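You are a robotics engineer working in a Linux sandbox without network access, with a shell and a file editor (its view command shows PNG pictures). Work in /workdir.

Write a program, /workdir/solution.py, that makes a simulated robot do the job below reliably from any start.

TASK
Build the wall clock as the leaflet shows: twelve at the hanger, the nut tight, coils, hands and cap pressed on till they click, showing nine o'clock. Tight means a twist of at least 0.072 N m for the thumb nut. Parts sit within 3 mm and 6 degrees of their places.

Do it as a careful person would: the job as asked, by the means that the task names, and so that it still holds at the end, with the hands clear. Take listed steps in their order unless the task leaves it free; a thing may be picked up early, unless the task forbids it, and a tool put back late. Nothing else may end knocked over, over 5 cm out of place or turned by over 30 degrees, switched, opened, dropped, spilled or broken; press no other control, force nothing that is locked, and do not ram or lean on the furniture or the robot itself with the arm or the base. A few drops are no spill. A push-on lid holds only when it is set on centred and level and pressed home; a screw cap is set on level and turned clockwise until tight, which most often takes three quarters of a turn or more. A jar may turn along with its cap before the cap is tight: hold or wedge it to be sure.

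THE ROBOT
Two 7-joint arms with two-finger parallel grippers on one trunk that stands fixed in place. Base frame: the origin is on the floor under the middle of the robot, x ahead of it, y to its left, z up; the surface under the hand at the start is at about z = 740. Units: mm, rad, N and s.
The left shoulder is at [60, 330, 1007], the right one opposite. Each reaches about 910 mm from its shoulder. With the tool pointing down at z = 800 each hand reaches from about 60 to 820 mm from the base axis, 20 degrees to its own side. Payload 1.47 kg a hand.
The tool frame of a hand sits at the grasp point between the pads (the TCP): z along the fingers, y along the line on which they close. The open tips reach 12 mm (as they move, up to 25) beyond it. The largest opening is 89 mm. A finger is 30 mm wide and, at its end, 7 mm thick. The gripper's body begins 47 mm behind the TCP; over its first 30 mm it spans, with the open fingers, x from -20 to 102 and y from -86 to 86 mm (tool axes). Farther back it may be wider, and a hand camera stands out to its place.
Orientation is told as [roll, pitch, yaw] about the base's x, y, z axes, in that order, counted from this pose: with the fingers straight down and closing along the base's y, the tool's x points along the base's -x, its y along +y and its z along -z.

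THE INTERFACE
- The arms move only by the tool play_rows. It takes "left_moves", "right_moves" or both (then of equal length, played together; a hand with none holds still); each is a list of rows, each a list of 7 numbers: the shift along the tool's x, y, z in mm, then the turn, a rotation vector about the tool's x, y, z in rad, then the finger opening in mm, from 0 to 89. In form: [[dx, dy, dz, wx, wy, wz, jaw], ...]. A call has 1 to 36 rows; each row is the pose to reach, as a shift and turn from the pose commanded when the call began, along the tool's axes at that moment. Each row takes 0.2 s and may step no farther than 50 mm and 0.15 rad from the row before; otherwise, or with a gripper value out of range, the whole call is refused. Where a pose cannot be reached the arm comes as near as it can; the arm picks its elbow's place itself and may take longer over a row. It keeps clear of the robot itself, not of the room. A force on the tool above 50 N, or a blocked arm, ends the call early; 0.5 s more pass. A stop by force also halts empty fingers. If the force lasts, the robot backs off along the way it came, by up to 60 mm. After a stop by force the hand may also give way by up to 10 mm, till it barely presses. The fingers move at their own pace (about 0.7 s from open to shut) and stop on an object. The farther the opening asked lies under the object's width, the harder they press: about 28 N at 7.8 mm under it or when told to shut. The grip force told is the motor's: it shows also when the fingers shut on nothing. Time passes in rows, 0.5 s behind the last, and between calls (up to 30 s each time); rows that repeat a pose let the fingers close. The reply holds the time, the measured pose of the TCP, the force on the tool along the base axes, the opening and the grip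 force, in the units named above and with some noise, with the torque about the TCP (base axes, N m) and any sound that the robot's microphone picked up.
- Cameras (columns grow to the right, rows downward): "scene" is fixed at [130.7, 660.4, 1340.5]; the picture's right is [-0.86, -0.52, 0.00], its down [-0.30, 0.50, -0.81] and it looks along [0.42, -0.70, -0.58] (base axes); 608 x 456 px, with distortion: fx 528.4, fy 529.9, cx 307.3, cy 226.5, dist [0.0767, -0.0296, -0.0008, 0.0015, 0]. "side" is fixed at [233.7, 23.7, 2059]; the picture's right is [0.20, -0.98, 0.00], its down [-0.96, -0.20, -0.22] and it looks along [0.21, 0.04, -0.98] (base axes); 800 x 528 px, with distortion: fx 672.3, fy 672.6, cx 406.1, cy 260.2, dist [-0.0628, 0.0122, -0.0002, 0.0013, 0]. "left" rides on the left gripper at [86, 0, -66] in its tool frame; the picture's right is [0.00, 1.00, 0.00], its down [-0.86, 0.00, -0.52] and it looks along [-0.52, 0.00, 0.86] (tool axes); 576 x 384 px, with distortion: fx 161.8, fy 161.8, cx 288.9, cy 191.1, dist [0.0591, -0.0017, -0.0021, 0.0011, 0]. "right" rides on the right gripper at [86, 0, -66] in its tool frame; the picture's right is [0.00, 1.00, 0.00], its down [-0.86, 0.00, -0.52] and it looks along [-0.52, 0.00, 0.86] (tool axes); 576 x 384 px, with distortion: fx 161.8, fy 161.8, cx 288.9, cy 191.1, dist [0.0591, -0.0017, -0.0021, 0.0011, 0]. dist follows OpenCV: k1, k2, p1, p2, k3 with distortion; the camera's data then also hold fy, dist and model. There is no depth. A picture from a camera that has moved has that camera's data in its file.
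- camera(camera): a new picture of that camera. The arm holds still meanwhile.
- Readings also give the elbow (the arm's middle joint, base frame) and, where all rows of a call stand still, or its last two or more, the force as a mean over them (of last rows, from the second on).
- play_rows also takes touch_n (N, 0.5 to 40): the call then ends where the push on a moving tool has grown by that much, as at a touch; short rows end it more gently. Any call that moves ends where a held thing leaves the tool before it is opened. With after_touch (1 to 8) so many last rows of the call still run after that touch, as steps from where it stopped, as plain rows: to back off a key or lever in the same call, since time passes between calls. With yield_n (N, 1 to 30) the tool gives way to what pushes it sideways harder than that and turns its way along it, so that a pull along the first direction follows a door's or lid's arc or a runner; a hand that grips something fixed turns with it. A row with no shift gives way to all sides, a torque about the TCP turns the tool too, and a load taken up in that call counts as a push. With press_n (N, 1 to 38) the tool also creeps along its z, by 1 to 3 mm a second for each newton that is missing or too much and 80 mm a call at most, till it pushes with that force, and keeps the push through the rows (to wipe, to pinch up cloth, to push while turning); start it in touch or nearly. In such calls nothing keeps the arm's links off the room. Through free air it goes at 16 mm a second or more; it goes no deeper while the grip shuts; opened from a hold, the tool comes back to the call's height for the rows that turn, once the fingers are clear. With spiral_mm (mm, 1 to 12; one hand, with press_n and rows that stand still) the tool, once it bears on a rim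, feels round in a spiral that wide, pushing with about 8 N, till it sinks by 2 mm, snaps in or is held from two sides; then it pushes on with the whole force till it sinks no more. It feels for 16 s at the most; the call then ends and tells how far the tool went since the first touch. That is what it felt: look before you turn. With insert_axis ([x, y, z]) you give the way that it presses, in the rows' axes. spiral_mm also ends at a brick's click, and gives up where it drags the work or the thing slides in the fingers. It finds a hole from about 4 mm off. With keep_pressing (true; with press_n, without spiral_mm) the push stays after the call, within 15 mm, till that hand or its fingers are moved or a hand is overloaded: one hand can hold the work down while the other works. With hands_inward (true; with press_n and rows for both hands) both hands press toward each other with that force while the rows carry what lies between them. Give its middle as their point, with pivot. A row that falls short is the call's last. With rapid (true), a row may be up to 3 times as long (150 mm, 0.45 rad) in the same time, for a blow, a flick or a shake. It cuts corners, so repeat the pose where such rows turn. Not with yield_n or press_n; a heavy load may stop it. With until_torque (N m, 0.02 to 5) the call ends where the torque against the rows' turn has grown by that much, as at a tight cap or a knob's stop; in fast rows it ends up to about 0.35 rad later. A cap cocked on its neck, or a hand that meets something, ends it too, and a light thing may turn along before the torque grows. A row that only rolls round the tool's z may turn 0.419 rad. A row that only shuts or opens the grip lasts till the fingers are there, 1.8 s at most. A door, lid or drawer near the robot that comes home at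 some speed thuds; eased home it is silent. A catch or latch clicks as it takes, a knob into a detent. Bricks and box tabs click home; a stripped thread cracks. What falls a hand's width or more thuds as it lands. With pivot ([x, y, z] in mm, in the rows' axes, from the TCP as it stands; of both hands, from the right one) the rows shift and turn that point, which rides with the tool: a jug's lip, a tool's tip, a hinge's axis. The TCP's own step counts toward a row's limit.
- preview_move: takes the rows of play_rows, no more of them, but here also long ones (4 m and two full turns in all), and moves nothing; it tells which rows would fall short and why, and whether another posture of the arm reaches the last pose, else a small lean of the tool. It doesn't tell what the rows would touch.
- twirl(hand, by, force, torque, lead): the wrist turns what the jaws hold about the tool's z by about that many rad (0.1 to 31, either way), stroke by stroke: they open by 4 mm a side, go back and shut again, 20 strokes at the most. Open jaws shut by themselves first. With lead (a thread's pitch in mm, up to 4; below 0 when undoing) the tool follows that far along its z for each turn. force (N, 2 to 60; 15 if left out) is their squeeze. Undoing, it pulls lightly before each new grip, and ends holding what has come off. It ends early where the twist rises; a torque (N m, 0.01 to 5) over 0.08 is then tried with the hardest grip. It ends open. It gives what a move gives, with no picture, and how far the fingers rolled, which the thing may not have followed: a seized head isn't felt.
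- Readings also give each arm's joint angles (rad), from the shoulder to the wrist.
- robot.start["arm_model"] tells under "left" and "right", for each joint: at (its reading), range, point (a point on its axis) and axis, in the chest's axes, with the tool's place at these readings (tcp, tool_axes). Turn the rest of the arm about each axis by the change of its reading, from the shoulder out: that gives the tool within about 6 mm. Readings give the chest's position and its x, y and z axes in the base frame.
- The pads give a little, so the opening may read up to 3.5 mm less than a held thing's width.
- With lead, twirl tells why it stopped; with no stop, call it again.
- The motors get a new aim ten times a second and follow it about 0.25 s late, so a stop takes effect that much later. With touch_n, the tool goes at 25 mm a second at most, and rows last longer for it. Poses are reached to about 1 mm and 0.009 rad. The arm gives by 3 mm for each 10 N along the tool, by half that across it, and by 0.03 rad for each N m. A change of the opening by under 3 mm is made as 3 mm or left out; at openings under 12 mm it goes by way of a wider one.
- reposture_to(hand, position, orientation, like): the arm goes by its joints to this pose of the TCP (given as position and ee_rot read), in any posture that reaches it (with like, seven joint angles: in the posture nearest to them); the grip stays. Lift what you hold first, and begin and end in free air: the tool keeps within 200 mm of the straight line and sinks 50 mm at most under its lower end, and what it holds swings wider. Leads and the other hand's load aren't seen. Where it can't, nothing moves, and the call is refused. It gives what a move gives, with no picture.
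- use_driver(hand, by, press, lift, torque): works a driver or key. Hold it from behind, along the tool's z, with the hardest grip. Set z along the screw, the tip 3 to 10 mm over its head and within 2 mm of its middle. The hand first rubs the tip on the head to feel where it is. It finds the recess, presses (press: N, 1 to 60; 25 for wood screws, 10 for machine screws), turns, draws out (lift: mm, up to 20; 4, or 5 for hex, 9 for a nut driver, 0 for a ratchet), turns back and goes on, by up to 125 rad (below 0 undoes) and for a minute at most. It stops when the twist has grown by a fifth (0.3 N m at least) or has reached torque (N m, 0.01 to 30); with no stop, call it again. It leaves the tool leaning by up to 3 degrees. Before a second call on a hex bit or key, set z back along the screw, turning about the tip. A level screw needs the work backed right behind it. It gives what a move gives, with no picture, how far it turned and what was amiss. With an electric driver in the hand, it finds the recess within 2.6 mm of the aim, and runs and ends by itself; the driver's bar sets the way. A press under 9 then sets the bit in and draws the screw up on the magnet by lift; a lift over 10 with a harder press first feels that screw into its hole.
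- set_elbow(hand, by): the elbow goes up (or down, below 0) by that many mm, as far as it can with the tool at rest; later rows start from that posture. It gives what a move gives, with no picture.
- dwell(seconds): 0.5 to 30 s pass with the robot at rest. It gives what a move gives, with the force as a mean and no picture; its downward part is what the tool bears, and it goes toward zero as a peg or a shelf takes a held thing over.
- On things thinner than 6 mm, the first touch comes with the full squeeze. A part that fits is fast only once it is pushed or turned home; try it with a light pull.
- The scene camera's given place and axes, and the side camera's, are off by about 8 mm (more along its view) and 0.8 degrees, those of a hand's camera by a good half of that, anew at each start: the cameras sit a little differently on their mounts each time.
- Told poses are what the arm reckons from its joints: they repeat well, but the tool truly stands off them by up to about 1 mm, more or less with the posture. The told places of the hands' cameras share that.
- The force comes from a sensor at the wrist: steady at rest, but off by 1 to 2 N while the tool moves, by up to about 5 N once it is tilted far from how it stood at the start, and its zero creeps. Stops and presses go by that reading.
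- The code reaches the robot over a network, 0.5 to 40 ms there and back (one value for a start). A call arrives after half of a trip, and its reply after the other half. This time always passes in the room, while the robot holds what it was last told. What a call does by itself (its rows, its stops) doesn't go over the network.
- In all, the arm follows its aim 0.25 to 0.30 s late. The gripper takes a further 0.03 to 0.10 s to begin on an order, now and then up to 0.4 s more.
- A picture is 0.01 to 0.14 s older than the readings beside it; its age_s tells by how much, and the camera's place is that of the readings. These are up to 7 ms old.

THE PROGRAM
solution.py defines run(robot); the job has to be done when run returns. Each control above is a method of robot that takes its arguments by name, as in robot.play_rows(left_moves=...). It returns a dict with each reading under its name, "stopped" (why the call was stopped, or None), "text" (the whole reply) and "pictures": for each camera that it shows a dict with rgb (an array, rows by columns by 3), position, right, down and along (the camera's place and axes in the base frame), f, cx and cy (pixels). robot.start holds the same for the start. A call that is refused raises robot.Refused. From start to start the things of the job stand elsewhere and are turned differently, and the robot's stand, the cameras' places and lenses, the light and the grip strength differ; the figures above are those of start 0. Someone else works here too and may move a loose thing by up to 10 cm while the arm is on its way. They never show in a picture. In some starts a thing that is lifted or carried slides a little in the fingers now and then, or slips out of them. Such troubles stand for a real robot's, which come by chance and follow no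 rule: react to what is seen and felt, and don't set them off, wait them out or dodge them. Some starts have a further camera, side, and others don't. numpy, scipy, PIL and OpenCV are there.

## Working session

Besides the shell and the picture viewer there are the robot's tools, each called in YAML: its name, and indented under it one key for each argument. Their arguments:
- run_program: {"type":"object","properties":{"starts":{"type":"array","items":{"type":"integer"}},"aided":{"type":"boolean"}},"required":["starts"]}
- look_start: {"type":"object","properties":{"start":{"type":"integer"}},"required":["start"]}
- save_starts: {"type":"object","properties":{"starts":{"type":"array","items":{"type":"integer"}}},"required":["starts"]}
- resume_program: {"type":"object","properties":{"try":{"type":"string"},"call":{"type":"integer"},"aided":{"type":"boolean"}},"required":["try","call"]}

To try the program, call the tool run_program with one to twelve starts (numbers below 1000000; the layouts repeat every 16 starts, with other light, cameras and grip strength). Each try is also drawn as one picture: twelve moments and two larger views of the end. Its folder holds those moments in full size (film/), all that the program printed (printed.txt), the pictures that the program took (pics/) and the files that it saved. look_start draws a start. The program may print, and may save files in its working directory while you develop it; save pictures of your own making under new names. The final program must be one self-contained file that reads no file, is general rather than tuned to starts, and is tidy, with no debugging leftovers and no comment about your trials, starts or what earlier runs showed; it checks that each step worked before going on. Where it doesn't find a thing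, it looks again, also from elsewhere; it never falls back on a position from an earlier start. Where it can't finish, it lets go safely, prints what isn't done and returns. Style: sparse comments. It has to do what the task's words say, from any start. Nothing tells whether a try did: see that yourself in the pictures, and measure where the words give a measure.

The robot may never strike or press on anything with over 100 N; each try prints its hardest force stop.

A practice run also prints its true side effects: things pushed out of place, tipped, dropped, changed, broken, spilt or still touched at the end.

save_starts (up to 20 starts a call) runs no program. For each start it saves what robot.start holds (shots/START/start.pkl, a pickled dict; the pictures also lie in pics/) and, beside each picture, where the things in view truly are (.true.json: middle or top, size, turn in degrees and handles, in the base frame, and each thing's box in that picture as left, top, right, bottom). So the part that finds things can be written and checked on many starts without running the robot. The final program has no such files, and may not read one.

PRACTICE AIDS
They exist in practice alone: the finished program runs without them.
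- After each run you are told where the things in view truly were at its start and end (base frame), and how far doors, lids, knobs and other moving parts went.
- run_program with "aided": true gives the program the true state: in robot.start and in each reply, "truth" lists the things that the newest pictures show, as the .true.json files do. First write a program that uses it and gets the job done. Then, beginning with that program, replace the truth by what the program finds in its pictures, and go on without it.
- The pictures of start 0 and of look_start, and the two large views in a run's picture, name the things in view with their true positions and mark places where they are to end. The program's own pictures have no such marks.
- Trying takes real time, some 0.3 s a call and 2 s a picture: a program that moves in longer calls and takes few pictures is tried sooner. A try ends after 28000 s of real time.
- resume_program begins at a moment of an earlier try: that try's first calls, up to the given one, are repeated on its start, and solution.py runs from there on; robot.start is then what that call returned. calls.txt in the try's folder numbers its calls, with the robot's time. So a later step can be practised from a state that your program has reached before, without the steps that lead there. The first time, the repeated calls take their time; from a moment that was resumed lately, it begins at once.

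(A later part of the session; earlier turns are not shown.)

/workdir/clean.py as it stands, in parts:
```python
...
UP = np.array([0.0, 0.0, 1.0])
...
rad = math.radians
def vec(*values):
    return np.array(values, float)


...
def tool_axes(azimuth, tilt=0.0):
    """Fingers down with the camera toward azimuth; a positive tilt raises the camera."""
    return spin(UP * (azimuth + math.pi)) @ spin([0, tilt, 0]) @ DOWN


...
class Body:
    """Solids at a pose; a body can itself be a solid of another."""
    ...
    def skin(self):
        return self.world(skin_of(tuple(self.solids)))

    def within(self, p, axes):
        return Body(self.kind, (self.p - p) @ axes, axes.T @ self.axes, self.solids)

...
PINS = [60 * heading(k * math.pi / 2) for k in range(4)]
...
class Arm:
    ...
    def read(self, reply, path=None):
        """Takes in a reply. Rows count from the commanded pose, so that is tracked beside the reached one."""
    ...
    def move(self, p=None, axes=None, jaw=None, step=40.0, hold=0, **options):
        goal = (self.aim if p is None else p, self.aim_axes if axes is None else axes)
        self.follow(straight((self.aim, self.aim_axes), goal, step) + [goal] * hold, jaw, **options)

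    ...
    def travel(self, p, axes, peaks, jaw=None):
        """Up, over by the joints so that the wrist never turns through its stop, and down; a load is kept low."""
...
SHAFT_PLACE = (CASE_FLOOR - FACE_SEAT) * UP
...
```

```bash
cd /workdir && sed -n 1,330p p7_job.py
```

```text
OVERVIEW = ((610, 260), (610, 20), (490, -130), (470, 90), (490, 330))
SURVEY = {"right": ((-145, -330), (-5, -200), (35, -330)), "left": ((5, 90), (-205, -20), (-205, -220), (100, -60))}
FARTHER_SURVEY = {"right": ((-250, -420), (-60, -120)), "left": ((-190, 190), (60, 260), (-150, 400), (50, 420))}
# Over the face's underside: where a part's foot ends, and how much higher it may stand once it has found its post.
SEATS = {"coil": (4, 3.0), "nut": (4, 6.8), "hour": (13, 3.0), "minute": (20.5, 3.5), "cap": (28.4, 2.5)}
# For a push with the finger tips: their opening, and the height of the part.
PUSHES = {"coil": (2, 16.4), "hour": (7.5, 6.8), "minute": (5.5, 6.7), "cap": (2, 11.5)}
SHAFT_PLACE = (CASE_FLOOR - FACE_SEAT) * UP


class Job:
    def __init__(self, robot):
        self.robot, self.bench = robot, Bench()
        self.arms = self.left, self.right = Arm(robot, "left"), Arm(robot, "right")
        self.busy, self.offered, self.nut_top, self.misses, self.doubts = None, False, UP, [], 0

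    def go(self, arm, p, axes, jaw=None):
        if self.busy not in (None, arm):
            self.park(self.busy)
        self.busy = arm
        arm.travel(p, axes, self.bench.peaks(), jaw)

    def park(self, arm):
        """The last stretch goes by the joints, which keeps the elbow from swinging out."""
        arm.travel(PARKED[arm.side] + vec(170, 0, 0), tool_axes(0), self.bench.peaks())
        arm.fold()

    def nearer(self, place):
        left, right = (apart(place, arm.shoulder) for arm in self.arms)
        return self.left if left < max(700, right + 20) else self.right

    def look_around(self, arm, target, count, offset=0.0, farther=1.0):
        outward = bearing(target - arm.shoulder)
        sides = outward + (np.arange(count) + 0.5 + offset) * 2 * math.pi / count - math.pi
        poses = [pose for pose in (self.bench.vantage(arm, target, side, farther) for side in sides) if pose]
        poses.sort(key=lambda pose: wrap(bearing(pose[1][:, 0]) - outward),
                   reverse=wrap(bearing(arm.axes[:, 0]) - outward) > 0)
        views = []
        for p, axes in poses if len(poses) > 1 else ():
            self.go(arm, p, axes, 89)
            views.append(arm.look())
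        return views

    def look_down(self, arm, eye, azimuth, tilt=0.0):
        for turn in (0, 30, -30, 60, -60, 100, -100):
            axes = tool_axes(azimuth + rad(turn), tilt)
            if arm.chain.posture(eye - axes @ LENS_PLACE, axes) is not None:
                self.go(arm, eye - axes @ LENS_PLACE, axes, 89)
                return [arm.look()]
        return []

    def prepare(self):
        for arm in self.arms[::-1]:
            arm.fold()
        views = self.overview()
        for arm, aside in ((self.right, -440), (self.left, 380)):
            self.go(arm, vec(500, self.bench.board.p[1] + aside, 830), tool_axes(0), 89)
            arm.finger_views = [arm.look()]
            arm.grip(30)
            arm.finger_views.append(arm.look())
            arm.grip(89)
            arm.mount = find_mount(arm.finger_views)
        for view in views:
            view.set_mount(self.left.mount)
        read_overview(self.bench, views)
        self.sight_face(recalibrate=True)
        self.survey()
        return True

    def overview(self, least=2, ignored=()):
        views = []
        for count, (x, y) in enumerate(OVERVIEW, 1):
            views += self.look_down(self.left, vec(x, y, 1080), 0, rad(35))
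            if count >= least and read_overview(self.bench, views, ignored):
                return views
        raise Trouble("the work board, the case or the face isn't in sight")

    def survey(self, wide=False):
        views = []
        for arm in self.arms if self.busy is self.left else self.arms[::-1]:
            for x, y in SURVEY[arm.side] + FARTHER_SURVEY[arm.side] * wide:
                views += self.look_down(arm, self.bench.board.world(vec(x, y, 200)),
                                        rad(70 if arm is self.left else -80))
        read_survey(self.bench, views)

    def confirm(self, body, least):
        """What keeps turning up in the same place may only be hard to see, so a little less is asked each time."""
        self.doubts = self.doubts + 1 if body.score < least * 0.9 ** min(self.doubts, 3) else 0
        if self.doubts:
            self.overview()
            raise Trouble(f"the {NAMES[body.kind]} isn't where it was seen")

    def sight_face(self, recalibrate=False):
        arm, face = self.left, self.bench.face
        views = self.look_around(arm, face.world(4 * UP), 4, farther=1.25)
        dial = find_dial(face, views) if views else Body("dial", face.p)
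        self.confirm(dial, 0.28)
        if recalibrate and dial.tilt < rad(3):
            level = min((TABLE, BOARD_TOP, BOARD_TOP + NEST_PLACE[2]), key=lambda level: abs(level - dial.p[2]))
            dial = Body("dial", vec(*dial.p[:2], level), spin(UP * dial.yaw))
            arm.mount = calibrate(arm.mount, arm.finger_views, dial, views)
            fit(dial, views, (1.5, 1, 0.8))
        face.p, face.axes = dial.p, dial.axes

    def sight_case(self):
        case, others = self.bench.case, [self.bench.movement] if self.bench.movement else []
        views = self.look_around(self.left, case.p + 20 * UP, 4, farther=1.15)
        self.confirm(fit(slide(case, views, grid(8, 1), others), views, freedom=FLAT, others=others), 0.2)
        return views

    def sight_post(self, pin):
        """Measures where the clock stands, from around one of its pins or else its shaft."""
        clock = self.bench.face
        views = self.look_around(self.left, clock.world(22 * UP if pin is None else pin + 8 * UP), 3)
        self.confirm(fit(slide(clock, views, grid(5, 1)), views, (2.5, 1.5, 1), FLAT), 0.2)
        return Body("shaft", clock.world(SHAFT_PLACE)) if pin is None else Body("pin", clock.world(pin)), views

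    def leads(self, kind, sweep):
        """Places where such a part may lie; those that have led to nothing come last."""
        if kind == "movement":
            return [self.bench.movement.middle] if self.bench.movement else []

        def doubt(spot):
            return spot.unlike[kind] + 2 * sum(missed == kind and apart(spot.p, place) < 15
                                               for missed, place in self.misses)

        likely = sorted((spot for spot in self.bench.spots if spot.unlike[kind] < 4 + 1.5 * sweep), key=doubt)
        return [spot.p for spot in likely[:1 + 2 * sweep]]

    def find(self, kind):
        for sweep in range(4):
            if sweep and kind == "movement":
                self.overview(len(OVERVIEW), [place for missed, place in self.misses if missed == kind and sweep == 2])
            elif sweep:
                self.survey(wide=sweep > 1)
            for place in self.leads(kind, sweep):
                self.misses.append((kind, place))
                body = self.examine(kind, place, sweep)
                if body:
                    self.misses.pop()
                    return body
        raise Unfinished(f"no {NAMES[kind]} was found")

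    def examine(self, kind, place, sweep):
        bench, arm, views = self.bench, self.nearer(place), []
        for count, offset, sure in ((4, 0.0, 1.0 if kind == "cap" else 0.46), (3, 0.2, 0.0)):
            target = vec(*place[:2], bench.level_at(place) + 5)
            views += self.look_around(arm, target, count, offset, 1.3 if kind == "movement" else 1.0)
            places = views and ([place] if kind == "movement" else update_spots(bench, views, kind, place))
            if not places:
                return None
            poses = next(filter(None, (identify(bench, kind, place, views, sweep) for place in places)), None)
            place = poses[0].middle if poses else places[0]
            if poses and poses[0].score > sure:
                if kind == "movement":
                    bench.movement = poses[0]
                return self.feel_cap(poses) if kind == "cap" and poses[0].tilt < rad(100) else poses[0]
        return None

    def feel_cap(self, poses):
        """A cap that lies aslant looks much like an upright one, but stands higher."""
        plan = plan_feeling(self.bench, self.arms, poses[0])
        if not plan:
            return poses[0]
        arm, places, axes = plan
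        self.go(arm, places[0] + 20 * UP, axes, 4)
        heights = []
        for place, low in zip(places, (6, -3)):
            arm.move(place + 20 * UP, step=10)
            heights.append(low + arm.lower(place + low * UP, 9, 2.5, 0.3))
            arm.move(place + 20 * UP, step=6)
        height = heights[0] - heights[1]
        if not 8.5 < height < 15:
            raise Trouble("the cap isn't felt where it was seen")
        return next(pose for pose in poses if (pose.tilt < LEVEL) == (height < 11.25))

    def seize(self, arm, body, p, axes, jaw, width):
        """Comes down on the part, looking once more that it is still there, and shuts the fingers."""
        closing, name = axes[:, 1], NAMES[body.kind]
        rise = unit(UP - closing * closing[2])
        self.go(arm, p + (36 if body.kind == "movement" else 24) * rise, axes, jaw)
        check = fit(body.copy(), [arm.look()], (2, 1.2, 0.8), SHIFTS[:2])
        if check.score < (0.1 if body.kind == "cap" else 0.2) or np.linalg.norm(check.p - body.p) > 2.5:
            raise Trouble(f"the {name} has moved")
        arm.tare = arm.load
        if arm.lower(p) > 2.5:
            self.bench.snags.append((p, closing))
            raise Trouble(f"something is in the way of the fingers at the {name}")
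        if arm.stopped:
            arm.move(arm.p + 0.7 * rise)
        arm.shut_on(body)
        if abs(arm.width - width) > 2.5:
            arm.grip(jaw)
            raise Trouble(f"the grip missed the {name}")
        arm.held, arm.held_width = body.within(arm.p, arm.axes), arm.width
        return rise

    def grasp(self, arm, grasp):
        rise = self.seize(arm, grasp.body, grasp.p, grasp.axes, grasp.jaw, grasp.width)
        arm.held.p[1] -= arm.held.world(grasp.point)[1]
        self.bench.spots = self.bench.other_spots(grasp.body)
        if grasp.body is self.bench.movement:
            self.bench.movement = None
        return rise

    def take(self, arm, grasp):
        rise = self.grasp(arm, grasp)
        arm.move(arm.aim + 20 * rise, step=8, hold=3)
        if self.bench.face_on and arm.load > arm.tare + 1.8:
            self.bench.snags.append((grasp.p, grasp.axes[:, 1]))
            arm.move(arm.aim - 20 * rise, step=3)
            self.expect(self.release(arm))
            raise Trouble("the whole clock comes up with the fingers")

    def release(self, arm, opening=6.0):
        body, arm.held = arm.carried, None
        arm.grip(arm.width + opening)
        arm.move(arm.aim + 45 * UP, step=12)
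        return body

    def nest(self, yaw):
        return Body("dial", self.bench.board.world(NEST_PLACE), spin(UP * yaw))

    def laying_pose(self, arm):
        bench, kind = self.bench, arm.held.kind
        if kind == "dial":
            return tool_for(arm.held, self.nest(arm.carried.yaw))
        stages = bench.stages((self.left, arm), {"movement": 42, "minute": 30, "hour": 22}.get(kind, 12))
        pose = plan_laying(bench, arm, sorted(stages, key=lambda stage: apart(stage, arm.carried.middle) < 25))
        if pose is None:
            raise Unfinished(f"there is no room to lay down the {NAMES[kind]}")
        return pose

    def lay_down(self, arm):
        """Where the part touches down too early, something may lie there, so another place is tried."""
        for last in (arm.held.kind == "dial", True):
            p, axes = self.laying_pose(arm)
            self.go(arm, p + 26 * UP, axes)
            if arm.lower(p - 0.5 * UP, 22, 3) < 6 or last:
                break
            self.bench.spots.append(Spot(vec(*arm.carried.middle[:2], self.bench.level_at(arm.carried.middle))))
            arm.move(p + 40 * UP, step=10)
        way = toppling(arm.carried) * vec(1, 1, 0)
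        if way.any():
            rows = straight((arm.aim, axes), (arm.aim + way, axes), 1.7)[:34]
            arm.play(rows[:1] * 2 + rows, press_n=4.0, insert_axis=(-arm.aim_axes[2]).tolist())
        self.expect(self.release(arm, 10))

    def expect(self, body):
        """Notes about where a part that has left the fingers lies."""
        bench, place = self.bench, vec(*body.middle[:2], self.bench.level_at(body.middle))
        if body.kind == "dial":
            bench.face = Body("face", body.p, body.axes)
        elif body.kind == "movement":
            bench.movement = rough_movement(place)
        else:
            bench.spots.append(Spot(place, LOOKS[body.kind]))
        if body.kind == "nut":
            self.nut_top = body.axes[:, 2]

    def roll(self, body, arm, line, axes):
        self.go(arm, line[0] + 14 * UP, axes, 4)
        down, up = (np.outer(heights, UP) for heights in ((10, 7, 5, 3.5, 2, 1, 0), (0, 1, 2, 4, 8, 16, 30)))
        arm.play([(p, axes) for p in (*(line[0] + down), *line, *(line[-1] + up))], touch_n=14.0)
        self.bench.spots = self.bench.other_spots(body)
        self.expect(Body(body.kind, body.p + (line[-1] - line[0]) / 2, body.axes))

    def drag(self, body, arm, line, axes):
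        self.go(arm, line[0] + 20 * UP, axes, 4)
        arm.lower(line[0] - 2 * UP, 12, 2.5)
        arm.play([(vec(*p[:2], arm.aim[2]), axes) for p in (line[0], line[0], *line, line[-1])], press_n=3.5)
        arm.move(arm.aim + 35 * UP, step=10)
        self.bench.spots = self.bench.other_spots(body)
        self.expect(Body(body.kind, body.p + line[-1] - line[0], body.axes))

    def ferry(self, body, arm, grasp):
        self.take(arm, grasp)
        self.lay_down(arm)

    def fetch(self, kind, goals, body=None):
        """Ends with the part upright in the left hand, after laying it over and nearer as often as need be."""
        for _ in range(7):
            body = body or self.find(kind)
            body = topped(body, self.nut_top) if kind == "nut" else body
            grasp = plan_fitting(self.bench, self.left, body, goals)
            if grasp:
                return self.take(self.left, grasp)
            self.shift(body)
            body = None
        raise Trouble(f"the {NAMES[kind]} won't lie upright")

    def shift(self, body):
        """A shadow next to the part can pass for a neighbour, so in the second round the fingers go by touch there."""
        means = (plan_rolling, self.roll), (plan_ferry, self.ferry), (plan_dragging, self.drag)
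        for count in (2, 3):
            for plan, act in means[:count]:
                way = plan(self.bench, self.arms, body)
                if way:
                    return act(body, *way)
            self.bench.spots = [Spot(spot.p) if apart(spot.p, body.p) < 45 else spot for spot in self.bench.spots]
        self.misses.append((body.kind, body.middle))
        raise Trouble(f"the fingers can't get at the {NAMES[body.kind]}")

    def hover(self, goal, height):
        """Brings the held part over its place and makes sure of how it lies in the fingers."""
        arm, self.offered = self.left, True
        p, axes = tool_for(arm.held, goal)
        self.go(arm, p + height * UP, axes)
        arm.held = held_as_seen(arm.carried, arm.look()).within(arm.p, arm.axes)
        p, axes = tool_for(arm.held, goal)
        arm.move(p + height * UP, axes)
        return p

    def ease_in(self, p, play, slow):
        """Lowers the held part; where it stands on the top of its post, it feels round lightly till it slips on."""
        arm = self.left
        for tried, radius in enumerate((1.0, 1.0, 2.0, 2.0, None)):
            if arm.lower(p - 1.5 * UP, slow, 3.0) - 1.5 < play + 0.3 * tried:
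                return
            if radius:
                level = vec(*p[:2], arm.p[2])
                rows = [level + radius * share * heading(18 * share)
                        for share in np.sqrt(np.linspace(0, 1, 33))] + [level] * 2
                arm.play([(row, arm.aim_axes) for row in rows], press_n=3.0)
                p = vec(*arm.p[:2], p[2])
        raise Trouble(f"the {NAMES[arm.held.kind]} doesn't go on")

    def fit_movement(self):
```

```bash
cd /workdir && sed -n 330,532p p7_job.py; sed -n 520,542p runs/077_start11013/calls.txt; cat runs/077_start11013/printed.txt | tail -20
```

```text
    def fit_movement(self):
        bench, views = self.bench, self.sight_case()
        goal = Body("movement", bench.case.p + CASE_FLOOR * UP, bench.case.axes)
        if bench.movement_in:
            bench.movement = seen = fit(goal.copy(), views, others=[bench.case])
            if seen.score > 0.3 and np.linalg.norm(seen.p - goal.p) < 2.5 and seen.tilt < rad(3):
                return True
            bench.movement_in = False
            self.overview()
        self.fetch("movement", [goal])
        self.ease_in(self.hover(goal, 26), 2.0, 20)
        self.release(self.left, 10)
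        bench.movement, bench.movement_in = goal, True
        return False

    def carry_face(self, goal):
        arm, face = self.left, self.bench.face
        self.seize(arm, Body("dial", face.p, face.axes), *plan_pinch(self.bench, arm, goal), 26, 8)
        arm.move(arm.aim + 40 * UP, step=8)
        self.ease_in(self.hover(goal, 46), 2.5, 18)
        self.expect(self.release(arm, 10))

    def fit_face(self):
        bench = self.bench
        self.sight_face()
        face, seat = bench.face, bench.case.p + FACE_SEAT * UP
        if apart(face.p, seat) > 165:
            if not self.offered or self.fit_movement():
                self.carry_face(Body("dial", vec(*bench.movement.p[:2], seat[2]), bench.case.axes))
            return False
        level = abs(face.p[2] - seat[2]) < 2 and face.tilt < rad(1.5)
        if not (level and apart(face.p, seat) < 5 and abs(wrap(face.yaw - bench.case.yaw)) < rad(6)):
            self.carry_face(self.nest(face.yaw))
            return False
        posts = [Body("pin", pin) for pin in PINS] + [Body("shaft", SHAFT_PLACE)]
        bench.face = Body("face", vec(*face.p[:2], seat[2]), spin(UP * face.yaw), face.solids + posts)
        bench.movement, bench.face_on = None, True
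        return True

    def fit_small(self, kind, pin=None):
        bench, arm, clock = self.bench, self.left, self.bench.face
        post, views = self.sight_post(pin)
        level = clock.p[2] + SEATS[kind][0]
        mounted = on_post(kind, vec(*post.p[:2], level), views, clock) if self.offered else None
        if not mounted:
            arm.fastened = False
            fit(slide(post, views, grid(1.5, 0.25), [clock]), views, (1.2, 0.8, 0.8), SHIFTS[:2], [clock])
        seat = vec(*(mounted or post).p[:2], level)
        yaws = clock.yaw + (vec(POINTING[kind]) if kind in POINTING else np.radians(np.arange(0, 360, 15)))
        goals = [Body(kind, seat, spin(UP * yaw)) for yaw in yaws]
        if mounted:
            bench.spots = [spot for spot in bench.spots if apart(spot.p, seat) > 32]
        if arm.fastened and kind in POINTING and abs(wrap(mounted.yaw - yaws[0])) > rad(3.5):
            self.set_hand(mounted, goals[0])
        elif arm.fastened and (kind != "nut" or mounted.p[2] < level + 2.4):
            clock.solids = clock.solids + [Body(kind, seat, mounted.axes).within(clock.p, clock.axes)]
            return True
        elif mounted and kind == "nut" and self.nut_top[2] > 0:
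            self.tighten(mounted, goals)
        else:
            self.fetch(kind, goals, mounted)
            self.put_on(goals, (9.6 if pin is not None else 32.4) - SEATS[kind][0])
        return False

    def put_on(self, goals, post_height):
        arm, kind = self.left, self.left.held.kind
        goal = seat_for(self.bench, arm, arm.held, goals)
        if goal is None:
            raise Trouble(f"the {NAMES[kind]} lies awkwardly in the fingers")
        p = self.hover(goal, post_height + 8)
        self.ease_in(p, SEATS[kind][1], 40)
        if kind == "nut" and arm.p[2] - p[2] < 2.5:
            arm.held = topped(arm.carried, -UP).within(arm.p, arm.axes)
            raise Trouble("the nut slides over the thread, so it is upside down")
        if kind == "nut":
            return self.screw_down(p)
        if not arm.fastened:
            arm.grip(0)
            arm.press(22.0)
        self.release(arm)
        if not arm.fastened:
            self.push_home(goal)

    def push_home(self, goal):
        arm, (jaw, height) = self.left, PUSHES[goal.kind]
        p = goal.p + (height + tip_depth(jaw)) * UP
        arm.move(p + 20 * UP, jaw=jaw, step=10, hold=4)
        if arm.lower(p - UP, 10) < 5.5:
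            arm.press(32.0)
        arm.move(arm.aim + 40 * UP, step=12)

    def screw_down(self, seated):
        """The tool drifts as it twirls, so it is centred often. A nut that never meets a stop is upside down."""
        arm, told = self.left, ""
        arm.held = None
        for _ in range(13):
            told += arm.read(self.robot.twirl(hand=arm.side, by=4.8, force=20.0, torque=0.1, lead=0.8))
            arm.grip(33)
            if arm.fastened:
                break
            arm.move(seated + 1.5 * UP, tool_axes(bearing(arm.axes[:, 0])), step=2, hold=1)
        self.nut_top = UP if "stopped" in told else -UP
        arm.move(arm.aim + 45 * UP, step=12)

    def grasp_mounted(self, mounted, goals, grip=None):
        grasp = plan_fitting(self.bench, self.left, mounted, goals, grip)
        if not grasp:
            raise Trouble(f"the fingers can't get at the {NAMES[mounted.kind]}")
        self.grasp(self.left, grasp)

    def tighten(self, nut, goals):
        """Where a tight nut stands too high, the hanger has ridden up on a peg, so the clock is first drawn off it."""
        arm, case, seat = self.left, self.bench.case, goals[0].p
        self.grasp_mounted(nut, goals)
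        if arm.fastened:
            seat, axes = vec(*case.p[:2], seat[2]), spin(UP * (case.yaw - self.bench.face.yaw)) @ arm.carried.axes
            for aside in (2.0, -2.0, 0.0):
                arm.move(*tool_for(arm.held, Body("nut", vec(*seat[:2], nut.p[2]) + aside * case.axes[:, 1], axes)),
                         step=1, hold=1)
        arm.fastened = False
        self.screw_down(tool_for(arm.held, Body("nut", seat, arm.carried.axes))[0])

    def set_hand(self, hand, goal):
        """A clock hand that has clicked on askew is turned by its pointer till it comes free, and then set right."""
        arm, error = self.left, wrap(goal.yaw - hand.yaw)
        self.grasp_mounted(hand, [goal], POINTER_GRIP)
        hub = arm.carried.p

        def swing(start, end):
            yaws = np.linspace(start, end, 2 + int(abs(end - start) / rad(1.5)))
            arm.follow([tool_for(arm.held, Body(hand.kind, hub, spin(UP * yaw))) for yaw in (*yaws, end, end)])
            return end

        yaw = hand.yaw
        while arm.fastened and abs(yaw - hand.yaw) < rad(24):
            yaw = swing(yaw, yaw + math.copysign(rad(3.5), error))
        swing(yaw, hand.yaw + error)
        self.release(arm, 10)

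    def recover(self):
        """Lays down what is still held, notes where a lost part fell, and lifts the hand clear."""
        arm, held = self.busy, self.busy and self.busy.held
        if held:
            arm.held = None
            arm.shut_on(held)
            peaks = self.bench.peaks()
            at_post = (peaks[apart(peaks, arm.p) < 25, 2] > arm.p[2] - 26).any()
            if not arm.fastened and arm.width > (arm.held_width - 2.5 if at_post else 1.2):
                arm.held, arm.held_width = held, arm.width
            else:
                if not arm.fastened:
                    self.expect(held.riding(arm.p, arm.axes))
                arm.grip(arm.width + 8)
        if arm and arm.aim[2] < 880:
            arm.move(arm.aim + 40 * UP, step=10)
        if arm and arm.balked and not arm.held:
            arm.move(arm.aim + 80 * unit(PARKED[arm.side] - arm.aim), step=20)
        if held and arm.held:
            self.lay_down(arm)
        elif held and held.kind in ("dial", "movement"):
            self.overview(len(OVERVIEW))

    def attempt(self, step, *arguments):
        """A step looks whether its part is in place, and tries to put it there if not."""
        self.offered = self.left.fastened = troubled = False
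        self.left.balked, self.right.balked, self.bench.snags = [], [], []
        for _ in range(14):
            try:
                if troubled:
                    self.recover()
                troubled = False
                if step(*arguments):
                    return
            except (Trouble, self.robot.Refused) as trouble:
                print("Once more, as", trouble)
                troubled = True
        raise Unfinished("it went wrong too often")

    def finish(self):
        for arm in self.arms:
            if arm.held:
                arm.held = None
                arm.lower(vec(*arm.aim[:2], TABLE + 20), 60, 3)
                arm.grip(arm.width + 10)
                arm.move(arm.aim + 45 * UP, step=12)
        if self.busy:
            with contextlib.suppress(Trouble, self.robot.Refused):
                self.park(self.busy)


def run(robot):
    job = Job(robot)
    steps = [("finding the parts", job.prepare), ("movement", job.fit_movement), ("face", job.fit_face)]
    steps += [("coil", job.fit_small, "coil", pin) for pin in PINS]
    steps += [(NAMES[kind], job.fit_small, kind) for kind in ("nut", "hour", "minute", "cap")]
    try:
        while steps:
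            job.attempt(*steps[0][1:])
            steps.pop(0)
        print("The clock is built.")
    except Unfinished as reason:
        print(f"Stopped, as {reason}. Not done:", ", ".join(step[0] for step in steps))
    job.finish()
520 1364.3 s camera
521 1373.4 s play_rows
522 1374.2 s play_rows
523 1379.3 s play_rows
524 1380.2 s play_rows
525 1381.4 s play_rows
526 1386.9 s play_rows
527 1388.3 s play_rows
528 1390.9 s play_rows
529 1391.0 s camera
530 1393.8 s play_rows
531 1395.4 s play_rows
532 1396.6 s play_rows
533 1398.3 s play_rows
534 1401.7 s play_rows
535 1403.1 s play_rows
536 1404.5 s play_rows
537 1405.8 s play_rows
538 1411.2 s play_rows
539 1411.2 s camera
540 1416.2 s play_rows
541 1416.2 s camera
542 1421.2 s play_rows
Once more, as the coil slipped in the fingers
Once more, as the cap slipped in the fingers
Stopped, as no cap was found. Not done: cap
```

```bash
cd /workdir && for k in cap nut coil "hour hand" "minute hand" face movement; do echo "$k: $(grep -l "the $k slipped" runs/0[6-7]*/printed.txt | wc -l)"; done; ls -d runs/0[6-7]* | wc -l; grep -l "cap slipped" runs/0[5-7]*/printed.txt; ls runs/077_start11013; cat p1_base.py | sed -n 1,24p; grep -n '"cap"' p2_shapes.py
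```

```text
cap: 2
nut: 6
coil: 8
hour hand: 2
minute hand: 7
face: 5
movement: 1
80
runs/053_start7011/printed.txt
runs/066_start9000/printed.txt
runs/077_start11013/printed.txt
calls.txt
film
film.png
pics
printed.txt
solution.py
"""Builds the wall clock: movement, face, four coils, thumb nut, hour hand, minute hand and cap.

Parts are found by fitting their shapes to the hand cameras' pictures. The left hand fits them; the right one
passes over what lies beyond its reach. Each step ends with a look at whether its part is in place.
"""
import contextlib
import itertools
import math
from functools import cached_property, lru_cache

import cv2
import numpy as np
from scipy import ndimage
from scipy.optimize import least_squares
from scipy.spatial.transform import Rotation

DOWN = np.diag([-1.0, 1.0, -1.0])
UP = np.array([0.0, 0.0, 1.0])
LENS_PLACE = np.array([86.3, 0.0, -66.5])
LENS_AXES = np.array([[0, -0.856, -0.517], [1, 0, 0], [0, -0.517, 0.856]])
rad = math.radians


def vec(*values):
159:    "cap": [Ball(6.5, 5.0, 0)],
165:           "minute": vec(14, 0, 3), "cap": vec(0, 0, 5)}
167:ROUND = ("coil", "nut", "cap")
```

```bash
cd /workdir && grep -n "def peaks" -A22 p6_bench.py; sed -n 140,170p p2_shapes.py; cat mk.sh; cat x5.py | wc -l; cat mkres.py | head -40; cat q19.py | head -40
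```

```text
57:    def peaks(self):
58-        return np.vstack([np.zeros((0, 3))] + [thing.skin() for thing in self.big_things()])
59-
60-    def other_spots(self, body):
61-        return [spot for spot in self.spots if not body or body.distance(spot.p + np.outer((4, 16, 28), UP)).min() > 7]
62-
63-    def support(self, points, things=None):
64-        """The distance from each point to the table, the board and what is fixed there, and to these things."""
65-        room = points[:, 2] - TABLE
66-        for body in (self.board, *self.surroundings()):
67-            room = np.minimum(room, body.distance(points))
68-        for body in (self.case, self.face) if things is None else things:
69-            near = np.linalg.norm(points - body.p, axis=-1) < (80 if body.kind == "spot" else 170)
70-            if near.any():
71-                room[near] = np.minimum(room[near], body.distance(points[near]))
72-        return room
73-
74-    def room(self, points, without=None):
75-        parts = [spot for spot in self.other_spots(without) if min(spot.unlike.values()) < 2.4]
76-        return self.support(points, [thing for thing in self.big_things() if thing is not without] + parts)
77-
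78-    def hand_fits(self, p, axes, jaw, closed, spare, without=None, margin=0.0):
79-        if any(np.linalg.norm(p - place) < 5 and abs(axes[:, 1] @ closing) > 0.8 for place, closing in self.snags):


# Each part stands on its own z = 0; its x points to twelve, or along a clock hand.
PINS = [60 * heading(k * math.pi / 2) for k in range(4)]
BAY = [box(sorted((x0 - 8, x1 - 8)), sorted((side * y0, side * 32)), (8, 16.6))
       for side in (1, -1) for x0, x1, y0 in ((-32, 32, 28.75), (28.75, 32, 14), (-28.75, -32, 14))]
SHAFT = [Tube(4, 15, 28.7), Tube(2.6, 28.7, 36.8), Tube(1.5, 36.8, 48.4)]
SOLIDS = {
    "board": [box((-140, 140), (-280, 280), (-12, 0), 8)],
    "case": [Tube(78, 8, 23.4, 70), box((76, 104), (-12, 12), (18, 20)), *BAY,
             *[Tube(r, low, high, at=pin[:2]) for pin in PINS for r, low, high in ((6.2, 8, 24), (2.8, 24, 33.6))]],
    "face": [Tube(80, 0, 4), Tube(79, 4, 12, 72.5)],
    "dial": [Marks(circle(4 * UP, 4.05, gap=1.0), *[circle(pin + 4 * UP, 3.35, gap=1.0) for pin in PINS])],
    "movement": [box((-35.6, 19.4), (-27.5, 27.5), (0, 15)), *SHAFT],
    "box": [box((-27.5, 27.5), (-27.5, 27.5), (-7.5, 7.5), 6)],
    "coil": [Tube(10.4, 0, 8, 3.0), Ball(4.5, 11.9)],
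    "nut": [Tube(10.9, 0, 7.5, 4.3)],
    "hour": [Tube(6.8, 0, 6.3, 2.6), pointer(2.3, 24, 30.3, 3.2)],
    "minute": [Tube(5.8, 0, 6.3, 1.7), pointer(2.25, 37, 45, 3.4)],
    "cap": [Ball(6.5, 5.0, 0)],
    "pin": [Tube(2.8, 4, 9.6)],
    "shaft": SHAFT,
    "spot": [Tube(11, 0, 17)],
}
MIDDLES = {"movement": vec(-8, 0, 8), "coil": vec(0, 0, 5), "nut": vec(0, 0, 4), "hour": vec(7, 0, 3),
           "minute": vec(14, 0, 3), "cap": vec(0, 0, 5)}
POINTING = {"hour": math.pi / 2, "minute": 0.0}
ROUND = ("coil", "nut", "cap")
LEVEL = rad(9)


#!/bin/sh
cd /workdir
cat p1_base.py p2_shapes.py p3_view.py p4_arm.py p5_find.py p6_bench.py p6_read.py p7_job.py > clean.py
if [ "$1" = final ]; then cp clean.py solution.py; else cat clean.py $1 dev2.py devlog.py > solution.py; fi
python3 -m py_compile solution.py
20
import sys,base64
d=base64.b64encode(open(sys.argv[1],'rb').read()).decode()
s=open('/workdir/restore.py').read().replace("pickle.load(open(path, 'rb'))","pickle.loads(__import__('base64').b64decode(path))")
open('/workdir/x5.py','w').write(s+'''

def run(robot):
    job = Job(robot); restore(job, %r)
    for kind in %r: job.attempt(job.fit_small, kind)
    job.finish()
'''%(d,sys.argv[2].split(',')))
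from q15 import *
import pickle
run='066_start9000'; fs=finger_sets(run); mounts={s:find_mount(v) for s,v in fs.items()}
P=dict(pics(run))
views=[load(P[n],89,mounts['left']) for n in (589,591,593)]
posts=[Body("pin",pin) for pin in PINS]+[Body("shaft",SHAFT_PLACE)]
face=Body('face',vec(607,141.5,776),spin(UP*rad(-1)))
parts=[('coil',pin+SEATS['coil'][0]*UP,np.eye(3),[]) for pin in PINS]+[(k,SEATS[k][0]*UP,spin(UP*POINTING.get(k,0)),[]) for k in ('nut','hour','minute')]
flat=[(b.kind,b.p,b.axes,[]) for b in posts]+parts
face.solids=face.solids+[Body(k,p,a) for k,p,a,_ in flat]
fit(face,views,(2.5,1.5,1),FLAT); print(face.p,np.degrees(face.yaw),face.score)
st=dict(mounts=mounts,bench=dict(board=('board',vec(643,140,752),np.eye(3),[]),case=('case',vec(*face.p[:2],752),face.axes,[]),face=('face',face.p,face.axes,flat),movement=None,face_on=True,movement_in=True,spots=[]))
pickle.dump(st,open('st9000.pkl','wb'))
```

```bash
cd /workdir && cat probe_truth.py; cat restore.py; cat > probe_cap.py <<'EOF'
def run(robot):
    s = robot.start
    print(s['t'], s['left_position'], s['left_gripper_width'], s['left_gripper_force'], s['text'][:300])
    for k in range(14):
        r = robot.camera(camera='scene')
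        caps = [x for x in r['truth'] if 'cap' in str(x.get('name', ''))] if isinstance(r['truth'], list) else r['truth']
        print(r['t'], str(caps)[:160])
EOF
cp probe_cap.py solution.py
```

```text
def run(robot):
    s = robot.start
    print(s.get("stopped"), s["left_force"], s["left_position"], s["text"][-400:])


def restore(job, path):
    import pickle
    st = pickle.load(open(path, 'rb')); b = st['bench']; bench = job.bench
    def mk(x):
        if x is None: return None
        body = Body(x[0], x[1], x[2]); body.solids = body.solids + [mk(s) for s in x[3]]; return body
    bench.board, bench.case, bench.face, bench.movement = (mk(b[k]) for k in ('board', 'case', 'face', 'movement'))
    bench.face_on, bench.movement_in = b['face_on'], b['movement_in']
    for p, _, unlike in b['spots']:
        s = Spot(p); s.unlike = unlike; bench.spots.append(s)
    for arm in job.arms: arm.mount = st['mounts'][arm.side]
    job.busy = job.left
```

resume_program:
  try: "077_start11013"
  call: 534
  aided: true

```text
start 11013: the program crashed; ended at 1402 s after 1 calls; force stops 0; side effects: ck cap on the floor; picture: runs/078_start11013/film.png
truly, at the start (base frame, mm): clock movement middle [760.0, -33.0, 776.0], turned 41.0 degrees; pink clock face middle [643.0, 335.0, 768.0], turned -140.0 degrees; hour coil middle [470.0, 106.0, 748.0], turned 8.0 degrees; hour coil middle [473.0, -34.0, 748.0], turned 92.0 degrees; hour coil middle [593.0, 15.0, 760.0], turned -90.0 degrees; hour coil middle [561.0, -37.0, 760.0], turned -33.0 degrees; thumb nut middle [593.0, -105.0, 756.0], turned -90.0 degrees; hour hand middle [660.0, -22.0, 755.0], turned -98.0 degrees; minute hand middle [660.0, -93.0, 755.0], turned 50.0 degrees;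 pearl cap middle [507.0, -99.0, 758.0], turned 28.0 degrees; clock case middle [621.0, 140.0, 769.0], turned -90.0 degrees; green work board middle [643.0, 140.0, 757.0], turned -90.0 degrees
truly, at the end (base frame, mm): clock movement middle [599.0, 140.0, 785.0], turned -90.0 degrees; pink clock face middle [606.0, 140.0, 782.0], turned -89.0 degrees; hour coil middle [606.0, 200.0, 788.0], turned 112.0 degrees; hour coil middle [667.0, 140.0, 788.0], turned 91.0 degrees; hour coil middle [547.0, 139.0, 788.0], turned 111.0 degrees; hour coil middle [608.0, 80.0, 788.0], turned -112.0 degrees; thumb nut middle [607.0, 140.0, 784.0], turned -73.0 degrees; hour hand middle [607.0, 152.0, 793.0], turned -90.0 degrees; minute hand middle [627.0, 140.0, 801.0], turned -91.0 degrees; pearl cap middle [177.0, 442.0, 658.0], turned 29.0 degrees; clock case middle [620.0, 140.0, 769.0], turned -89.0 degrees; green work board middle [643.0, 140.0, 757.0], turned -90.0 degrees; clock leaflet middle [924.0, 82.0, 873.0], turned -88.0 degrees
1401.7 [602.3, 114.8, 844.4] 10.9 0.0 t: 1401.7
left_position: [602.3, 114.8, 844.4]
left_ee_rot: [-0.005, -0.005, 2.838]
left_force: [-0.5, 0.0, 0.1]
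left_ft_torque: [0.0, -0.1, 0.01]
left_gripper_width: 10.9
left_gripper_force: 0.0
left_joint angles: [0.286, 0.515, 0.112, 1.707, -0.075, 0.929, 0.124]
left_elbow: [240.1, 271.0, 1236.1]
Traceback (most recent call last):
  File "solution.py", line 7, in run
    print(r['t'], str(caps)[:160])
          ~^^^^^
KeyError: 't'
```

```bash
cd /workdir && cat > probe_cap.py <<'EOF'
def run(robot):
    s = robot.start
    print(s['left_position'], s['left_gripper_width'], s['left_gripper_force'])
    def grip(j):
        r = robot.play_rows(left_moves=[[0, 0, 0, 0, 0, 0, j]] * 3)
        print(j, '->', r['left_gripper_width'], r['left_gripper_force'], r['stopped'], repr(r['text'].split('chest')[0][-1:] ), [l for l in r['text'].split('\n') if ':' not in l or len(l) > 90])
        return r['left_gripper_width']
    w = grip(0)
    for d in (-1.4, -0.8, -0.4, -0.2, 0.0, 0.2, 0.4, 0.6, 0.8):
        grip(round(w + d, 2))
        grip(0)
EOF
cp probe_cap.py solution.py
```

```text
(no output)
```

resume_program:
  try: "077_start11013"
  call: 530

```text
start 11013: the program ran to its end; ended at 1423 s after 19 calls; force stops 0; side effects: ck cap is still touched; picture: runs/079_start11013/film.png
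truly, at the start (base frame, mm): clock movement middle [760.0, -33.0, 776.0], turned 41.0 degrees; pink clock face middle [643.0, 335.0, 768.0], turned -140.0 degrees; hour coil middle [470.0, 106.0, 748.0], turned 8.0 degrees; hour coil middle [473.0, -34.0, 748.0], turned 92.0 degrees; hour coil middle [593.0, 15.0, 760.0], turned -90.0 degrees; hour coil middle [561.0, -37.0, 760.0], turned -33.0 degrees; thumb nut middle [593.0, -105.0, 756.0], turned -90.0 degrees; hour hand middle [660.0, -22.0, 755.0], turned -98.0 degrees; minute hand middle [660.0, -93.0, 755.0], turned 50.0 degrees; pearl cap middle [507.0, -99.0, 758.0], turned 28.0 degrees; clock case middle [621.0, 140.0, 769.0], turned -90.0 degrees; green work board middle [643.0, 140.0, 757.0], turned -90.0 degrees
truly, at the end (base frame, mm): clock movement middle [599.0, 140.0, 785.0], turned -90.0 degrees; pink clock face middle [606.0, 140.0, 782.0], turned -89.0 degrees; hour coil middle [606.0, 200.0, 788.0], turned 112.0 degrees; hour coil middle [667.0, 140.0, 788.0], turned 91.0 degrees; hour coil middle [547.0, 139.0, 788.0], turned 111.0 degrees; hour coil middle [608.0, 80.0, 788.0], turned -112.0 degrees; thumb nut middle [607.0, 140.0, 784.0], turned -73.0 degrees; hour hand middle [607.0, 152.0, 793.0], turned -90.0 degrees; minute hand middle [627.0, 140.0, 801.0], turned -91.0 degrees; pearl cap middle [507.0, -99.0, 758.0], turned 27.0 degrees; clock case middle [620.0, 140.0, 769.0], turned -89.0 degrees; green work board middle [643.0, 140.0, 757.0], turned -90.0 degrees; clock leaflet middle [924.0, 82.0, 873.0], turned -88.0 degrees
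[507.2, -98.7, 778.4] 25.2 0.0
0 -> 12.4 23.0 None '\n' []
11.0 -> 12.4 23.0 None '\n' []
0 -> 12.4 22.9 None '\n' []
11.6 -> 12.4 1.5 None '\n' []
0 -> 12.4 21.5 None '\n' []
12.0 -> 12.4 1.2 None '\n' []
0 -> 12.4 22.0 None '\n' []
12.2 -> 12.4 0.1 None '\n' []
0 -> 12.4 22.8 None '\n' []
12.4 -> 12.4 0.1 None '\n' []
0 -> 12.4 23.3 None '\n' []
12.6 -> 12.4 0.0 None '\n' []
0 -> 12.4 23.4 None '\n' []
12.8 -> 12.4 0.1 None '\n' []
0 -> 12.4 22.4 None '\n' []
13.0 -> 12.4 0.1 None '\n' []
0 -> 12.4 23.4 None '\n' []
13.2 -> 13.6 0.0 None '\n' []
0 -> 12.4 22.7 None '\n' []
```

```bash
cd /workdir && cat > x7t.py <<'EOF'


def run(robot):
    D, STEP = %s
    arm = Arm(robot, "left")
    posts = [Body("pin", pin) for pin in PINS] + [Body("shaft", SHAFT_PLACE)]
    face = Body("face", vec(*%s, 776)); face.solids = face.solids + posts
    def show(tag, r=None):
        print(tag, arm.p, arm.width, arm.stopped)
    real = robot.play_rows
    def logged(**k):
        r = real(**k)
        print(r['text'].split('\n')[0], r['left_position'], r['left_gripper_width'], r['left_gripper_force'], r['stopped'],
              [l for l in r['text'].split('\n') if not l.startswith(('t:', 'left_', 'right_', 'chest'))])
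        return r
    robot.play_rows = logged
    arm.grip(0)
    arm.grip(arm.width - D)
    cap = Body("cap", arm.p - 26 * UP)
    arm.held, arm.held_width = cap.within(arm.p, arm.axes), arm.width
    try:
        arm.move(arm.aim + 20 * UP, step=8, hold=3)
        arm.travel(vec(*face.p[:2], 843), tool_axes(rad(-15)), face.skin())
    except Trouble as t:
        print(t)
    for k in range(3):
        robot.dwell(seconds=1.0)
        r = robot.camera(camera='scene')
        print([x.get('middle') for x in r['truth'] if 'cap' in str(x.get('name', ''))])
EOF
cat > mk7.sh <<'EOF'
#!/bin/sh
python3 - "$@" <<'PY'
import sys
s=open('/workdir/x7t.py').read()%(sys.argv[1],sys.argv[2])
open('/workdir/solution.py','w').write(open('/workdir/clean.py').read()+s)
PY
EOF
chmod +x mk7.sh && ./mk7.sh "1.4,20" "(606,140)" && python3 -m py_compile solution.py
```

```text
(no output)
```

resume_program:
  try: "077_start11013"
  call: 530
  aided: true

```text
start 11013: the program ran to its end; ended at 1407 s after 10 calls; force stops 0; side effects: ck cap is still touched; picture: runs/080_start11013/film.png
truly, at the start (base frame, mm): clock movement middle [760.0, -33.0, 776.0], turned 41.0 degrees; pink clock face middle [643.0, 335.0, 768.0], turned -140.0 degrees; hour coil middle [470.0, 106.0, 748.0], turned 8.0 degrees; hour coil middle [473.0, -34.0, 748.0], turned 92.0 degrees; hour coil middle [593.0, 15.0, 760.0], turned -90.0 degrees; hour coil middle [561.0, -37.0, 760.0], turned -33.0 degrees; thumb nut middle [593.0, -105.0, 756.0], turned -90.0 degrees; hour hand middle [660.0, -22.0, 755.0], turned -98.0 degrees; minute hand middle [660.0, -93.0, 755.0], turned 50.0 degrees; pearl cap middle [507.0, -99.0, 758.0], turned 28.0 degrees; clock case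 middle [621.0, 140.0, 769.0], turned -90.0 degrees; green work board middle [643.0, 140.0, 757.0], turned -90.0 degrees
truly, at the end (base frame, mm): clock movement middle [599.0, 140.0, 785.0], turned -90.0 degrees; pink clock face middle [606.0, 140.0, 782.0], turned -89.0 degrees; hour coil middle [606.0, 200.0, 788.0], turned 112.0 degrees; hour coil middle [667.0, 140.0, 788.0], turned 91.0 degrees; hour coil middle [547.0, 139.0, 788.0], turned 111.0 degrees; hour coil middle [608.0, 80.0, 788.0], turned -112.0 degrees; thumb nut middle [607.0, 140.0, 784.0], turned -73.0 degrees; hour hand middle [607.0, 152.0, 793.0], turned -90.0 degrees; minute hand middle [627.0, 140.0, 801.0], turned -91.0 degrees; pearl cap middle [607.0, 139.0, 823.0], turned 57.0 degrees; clock case middle [620.0, 140.0, 769.0], turned -89.0 degrees; green work board middle [643.0, 140.0, 757.0], turned -90.0 degrees; clock leaflet middle [924.0, 82.0, 873.0], turned -88.0 degrees
t: 1395.2 [507.2, -98.7, 778.3] 12.4 23.0 None ["left joints allow a turn about the tool's z of: [3.491, -3.491]"]
t: 1396.3 [507.2, -98.7, 778.3] 12.4 23.0 None ["left joints allow a turn about the tool's z of: [3.491, -3.491]"]
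t: 1398.1 [506.6, -98.7, 798.2] 12.4 22.7 None ["left joints allow a turn about the tool's z of: [3.491, -3.491]"]
t: 1402.7 [606.8, 139.3, 843.1] 12.4 22.9 None ["left joints allow a turn about the tool's z of: [3.665, -3.491]"]
[None]
[None]
[None]
```

```bash
cd /workdir && cat > x7t.py <<'EOF'


def run(robot):
    D, VIA = %s
    arm = Arm(robot, "left")
    posts = [Body("pin", pin) for pin in PINS] + [Body("shaft", SHAFT_PLACE)]
    face = Body("face", vec(*%s, 776)); face.solids = face.solids + posts
    real = robot.play_rows
    def logged(**k):
        r = real(**k)
        print(r['text'].split('\n')[0], r['left_position'], r['left_gripper_width'], r['left_gripper_force'], r['left_force'], r['stopped'],
              [l for l in r['text'].split('\n') if not l.startswith(('t:', 'left', 'right_', 'chest'))])
        return r
    robot.play_rows = logged
    arm.grip(0)
    w = arm.width
    if VIA:
        arm.grip(w + 4)
    arm.grip(w - D)
    cap = Body("cap", arm.p - 26 * UP)
    arm.held, arm.held_width = cap.within(arm.p, arm.axes), arm.width
    axes = tool_axes(rad(-90))
    arm.move(arm.aim + 20 * UP, step=8, hold=3)
    arm.travel(vec(607, 115, 843), axes, face.skin())
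    arm.held = None
    arm.move(vec(607, 115, 830.0), step=4, hold=1)
    arm.move(vec(607, 160, 830.0), step=1.5, hold=1)
    robot.dwell(seconds=5.0)
EOF
./mk7.sh "1.4,0" "(606,140)" && python3 -m py_compile solution.py
```

```text
(no output)
```

resume_program:
  try: "077_start11013"
  call: 530

```text
start 11013: the program ran to its end; ended at 1417 s after 7 calls; force stops 0; side effects: ck cap is still touched; picture: runs/081_start11013/film.png
truly, at the start (base frame, mm): clock movement middle [760.0, -33.0, 776.0], turned 41.0 degrees; pink clock face middle [643.0, 335.0, 768.0], turned -140.0 degrees; hour coil middle [470.0, 106.0, 748.0], turned 8.0 degrees; hour coil middle [473.0, -34.0, 748.0], turned 92.0 degrees; hour coil middle [593.0, 15.0, 760.0], turned -90.0 degrees; hour coil middle [561.0, -37.0, 760.0], turned -33.0 degrees; thumb nut middle [593.0, -105.0, 756.0], turned -90.0 degrees; hour hand middle [660.0, -22.0, 755.0], turned -98.0 degrees; minute hand middle [660.0, -93.0, 755.0], turned 50.0 degrees; pearl cap middle [507.0, -99.0, 758.0], turned 28.0 degrees; clock case middle [621.0, 140.0, 769.0], turned -90.0 degrees; green work board middle [643.0, 140.0, 757.0], turned -90.0 degrees
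truly, at the end (base frame, mm): clock movement middle [599.0, 141.0, 785.0], turned -91.0 degrees; pink clock face middle [606.0, 141.0, 782.0], turned -90.0 degrees; hour coil middle [607.0, 201.0, 788.0], turned 111.0 degrees; hour coil middle [667.0, 141.0, 788.0], turned 90.0 degrees; hour coil middle [547.0, 141.0, 788.0], turned 110.0 degrees; hour coil middle [607.0, 81.0, 788.0], turned -112.0 degrees; thumb nut middle [607.0, 141.0, 784.0], turned -73.0 degrees; hour hand middle [607.0, 154.0, 793.0], turned -91.0 degrees; minute hand middle [627.0, 140.0, 801.0], turned -92.0 degrees; pearl cap middle [608.0, 160.0, 810.0], turned -19.0 degrees; clock case middle [620.0, 141.0, 769.0], turned -90.0 degrees; green work board middle [643.0, 140.0, 757.0], turned -90.0 degrees; clock leaflet middle [924.0, 82.0, 873.0], turned -88.0 degrees
t: 1395.2 [507.2, -98.7, 778.3] 12.4 23.0 [-0.2, 0.1, 0.0] None []
t: 1396.3 [507.2, -98.7, 778.3] 12.4 23.0 [-0.2, 0.0, 0.2] None []
t: 1398.1 [506.6, -98.7, 798.2] 12.4 22.7 [-0.2, 0.1, 0.0] None []
t: 1402.5 [607.6, 114.8, 842.9] 12.4 22.9 [-0.1, 0.0, 0.0] None []
t: 1404.1 [607.8, 114.8, 830.2] 12.4 22.5 [-0.2, 0.2, 0.2] None []
t: 1411.1 [606.9, 159.4, 829.5] 12.4 22.8 [-0.2, 0.0, 0.0] None []
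```

```bash
cd /workdir && cat > x7t.py <<'EOF'


def run(robot):
    D, VIA = %s
    arm = Arm(robot, "left")
    posts = [Body("pin", pin) for pin in PINS] + [Body("shaft", SHAFT_PLACE)]
    face = Body("face", vec(*%s, 776)); face.solids = face.solids + posts
    real = robot.play_rows
    def logged(**k):
        r = real(**k)
        print(r['text'].split('\n')[0], k['left_moves'][-1][-1], r['left_position'], r['left_gripper_width'], r['left_gripper_force'], r['left_force'], r['stopped'],
              [l for l in r['text'].split('\n') if not l.startswith(('t:', 'left', 'right_', 'chest'))])
        return r
    robot.play_rows = logged
    arm.grip(0)
    w = arm.width
    for d in (1.2, 1.0, 0.8, 0.6, 0.4, 0.2, 0.0):
        arm.grip(w + 4)
        arm.grip(w - d)
    if VIA:
        arm.grip(w + 4)
    else:
        arm.grip(0)
    arm.grip(w - D)
    cap = Body("cap", arm.p - 26 * UP)
    arm.held, arm.held_width = cap.within(arm.p, arm.axes), arm.width
    axes = tool_axes(rad(-90))
    arm.move(arm.aim + 20 * UP, step=8, hold=3)
    arm.travel(vec(607, 115, 843), axes, face.skin())
    robot.dwell(seconds=10.0)
    arm.move(hold=2)
EOF
./mk7.sh "0.7,1" "(606,140)" && python3 -m py_compile solution.py
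```

```text
(no output)
```

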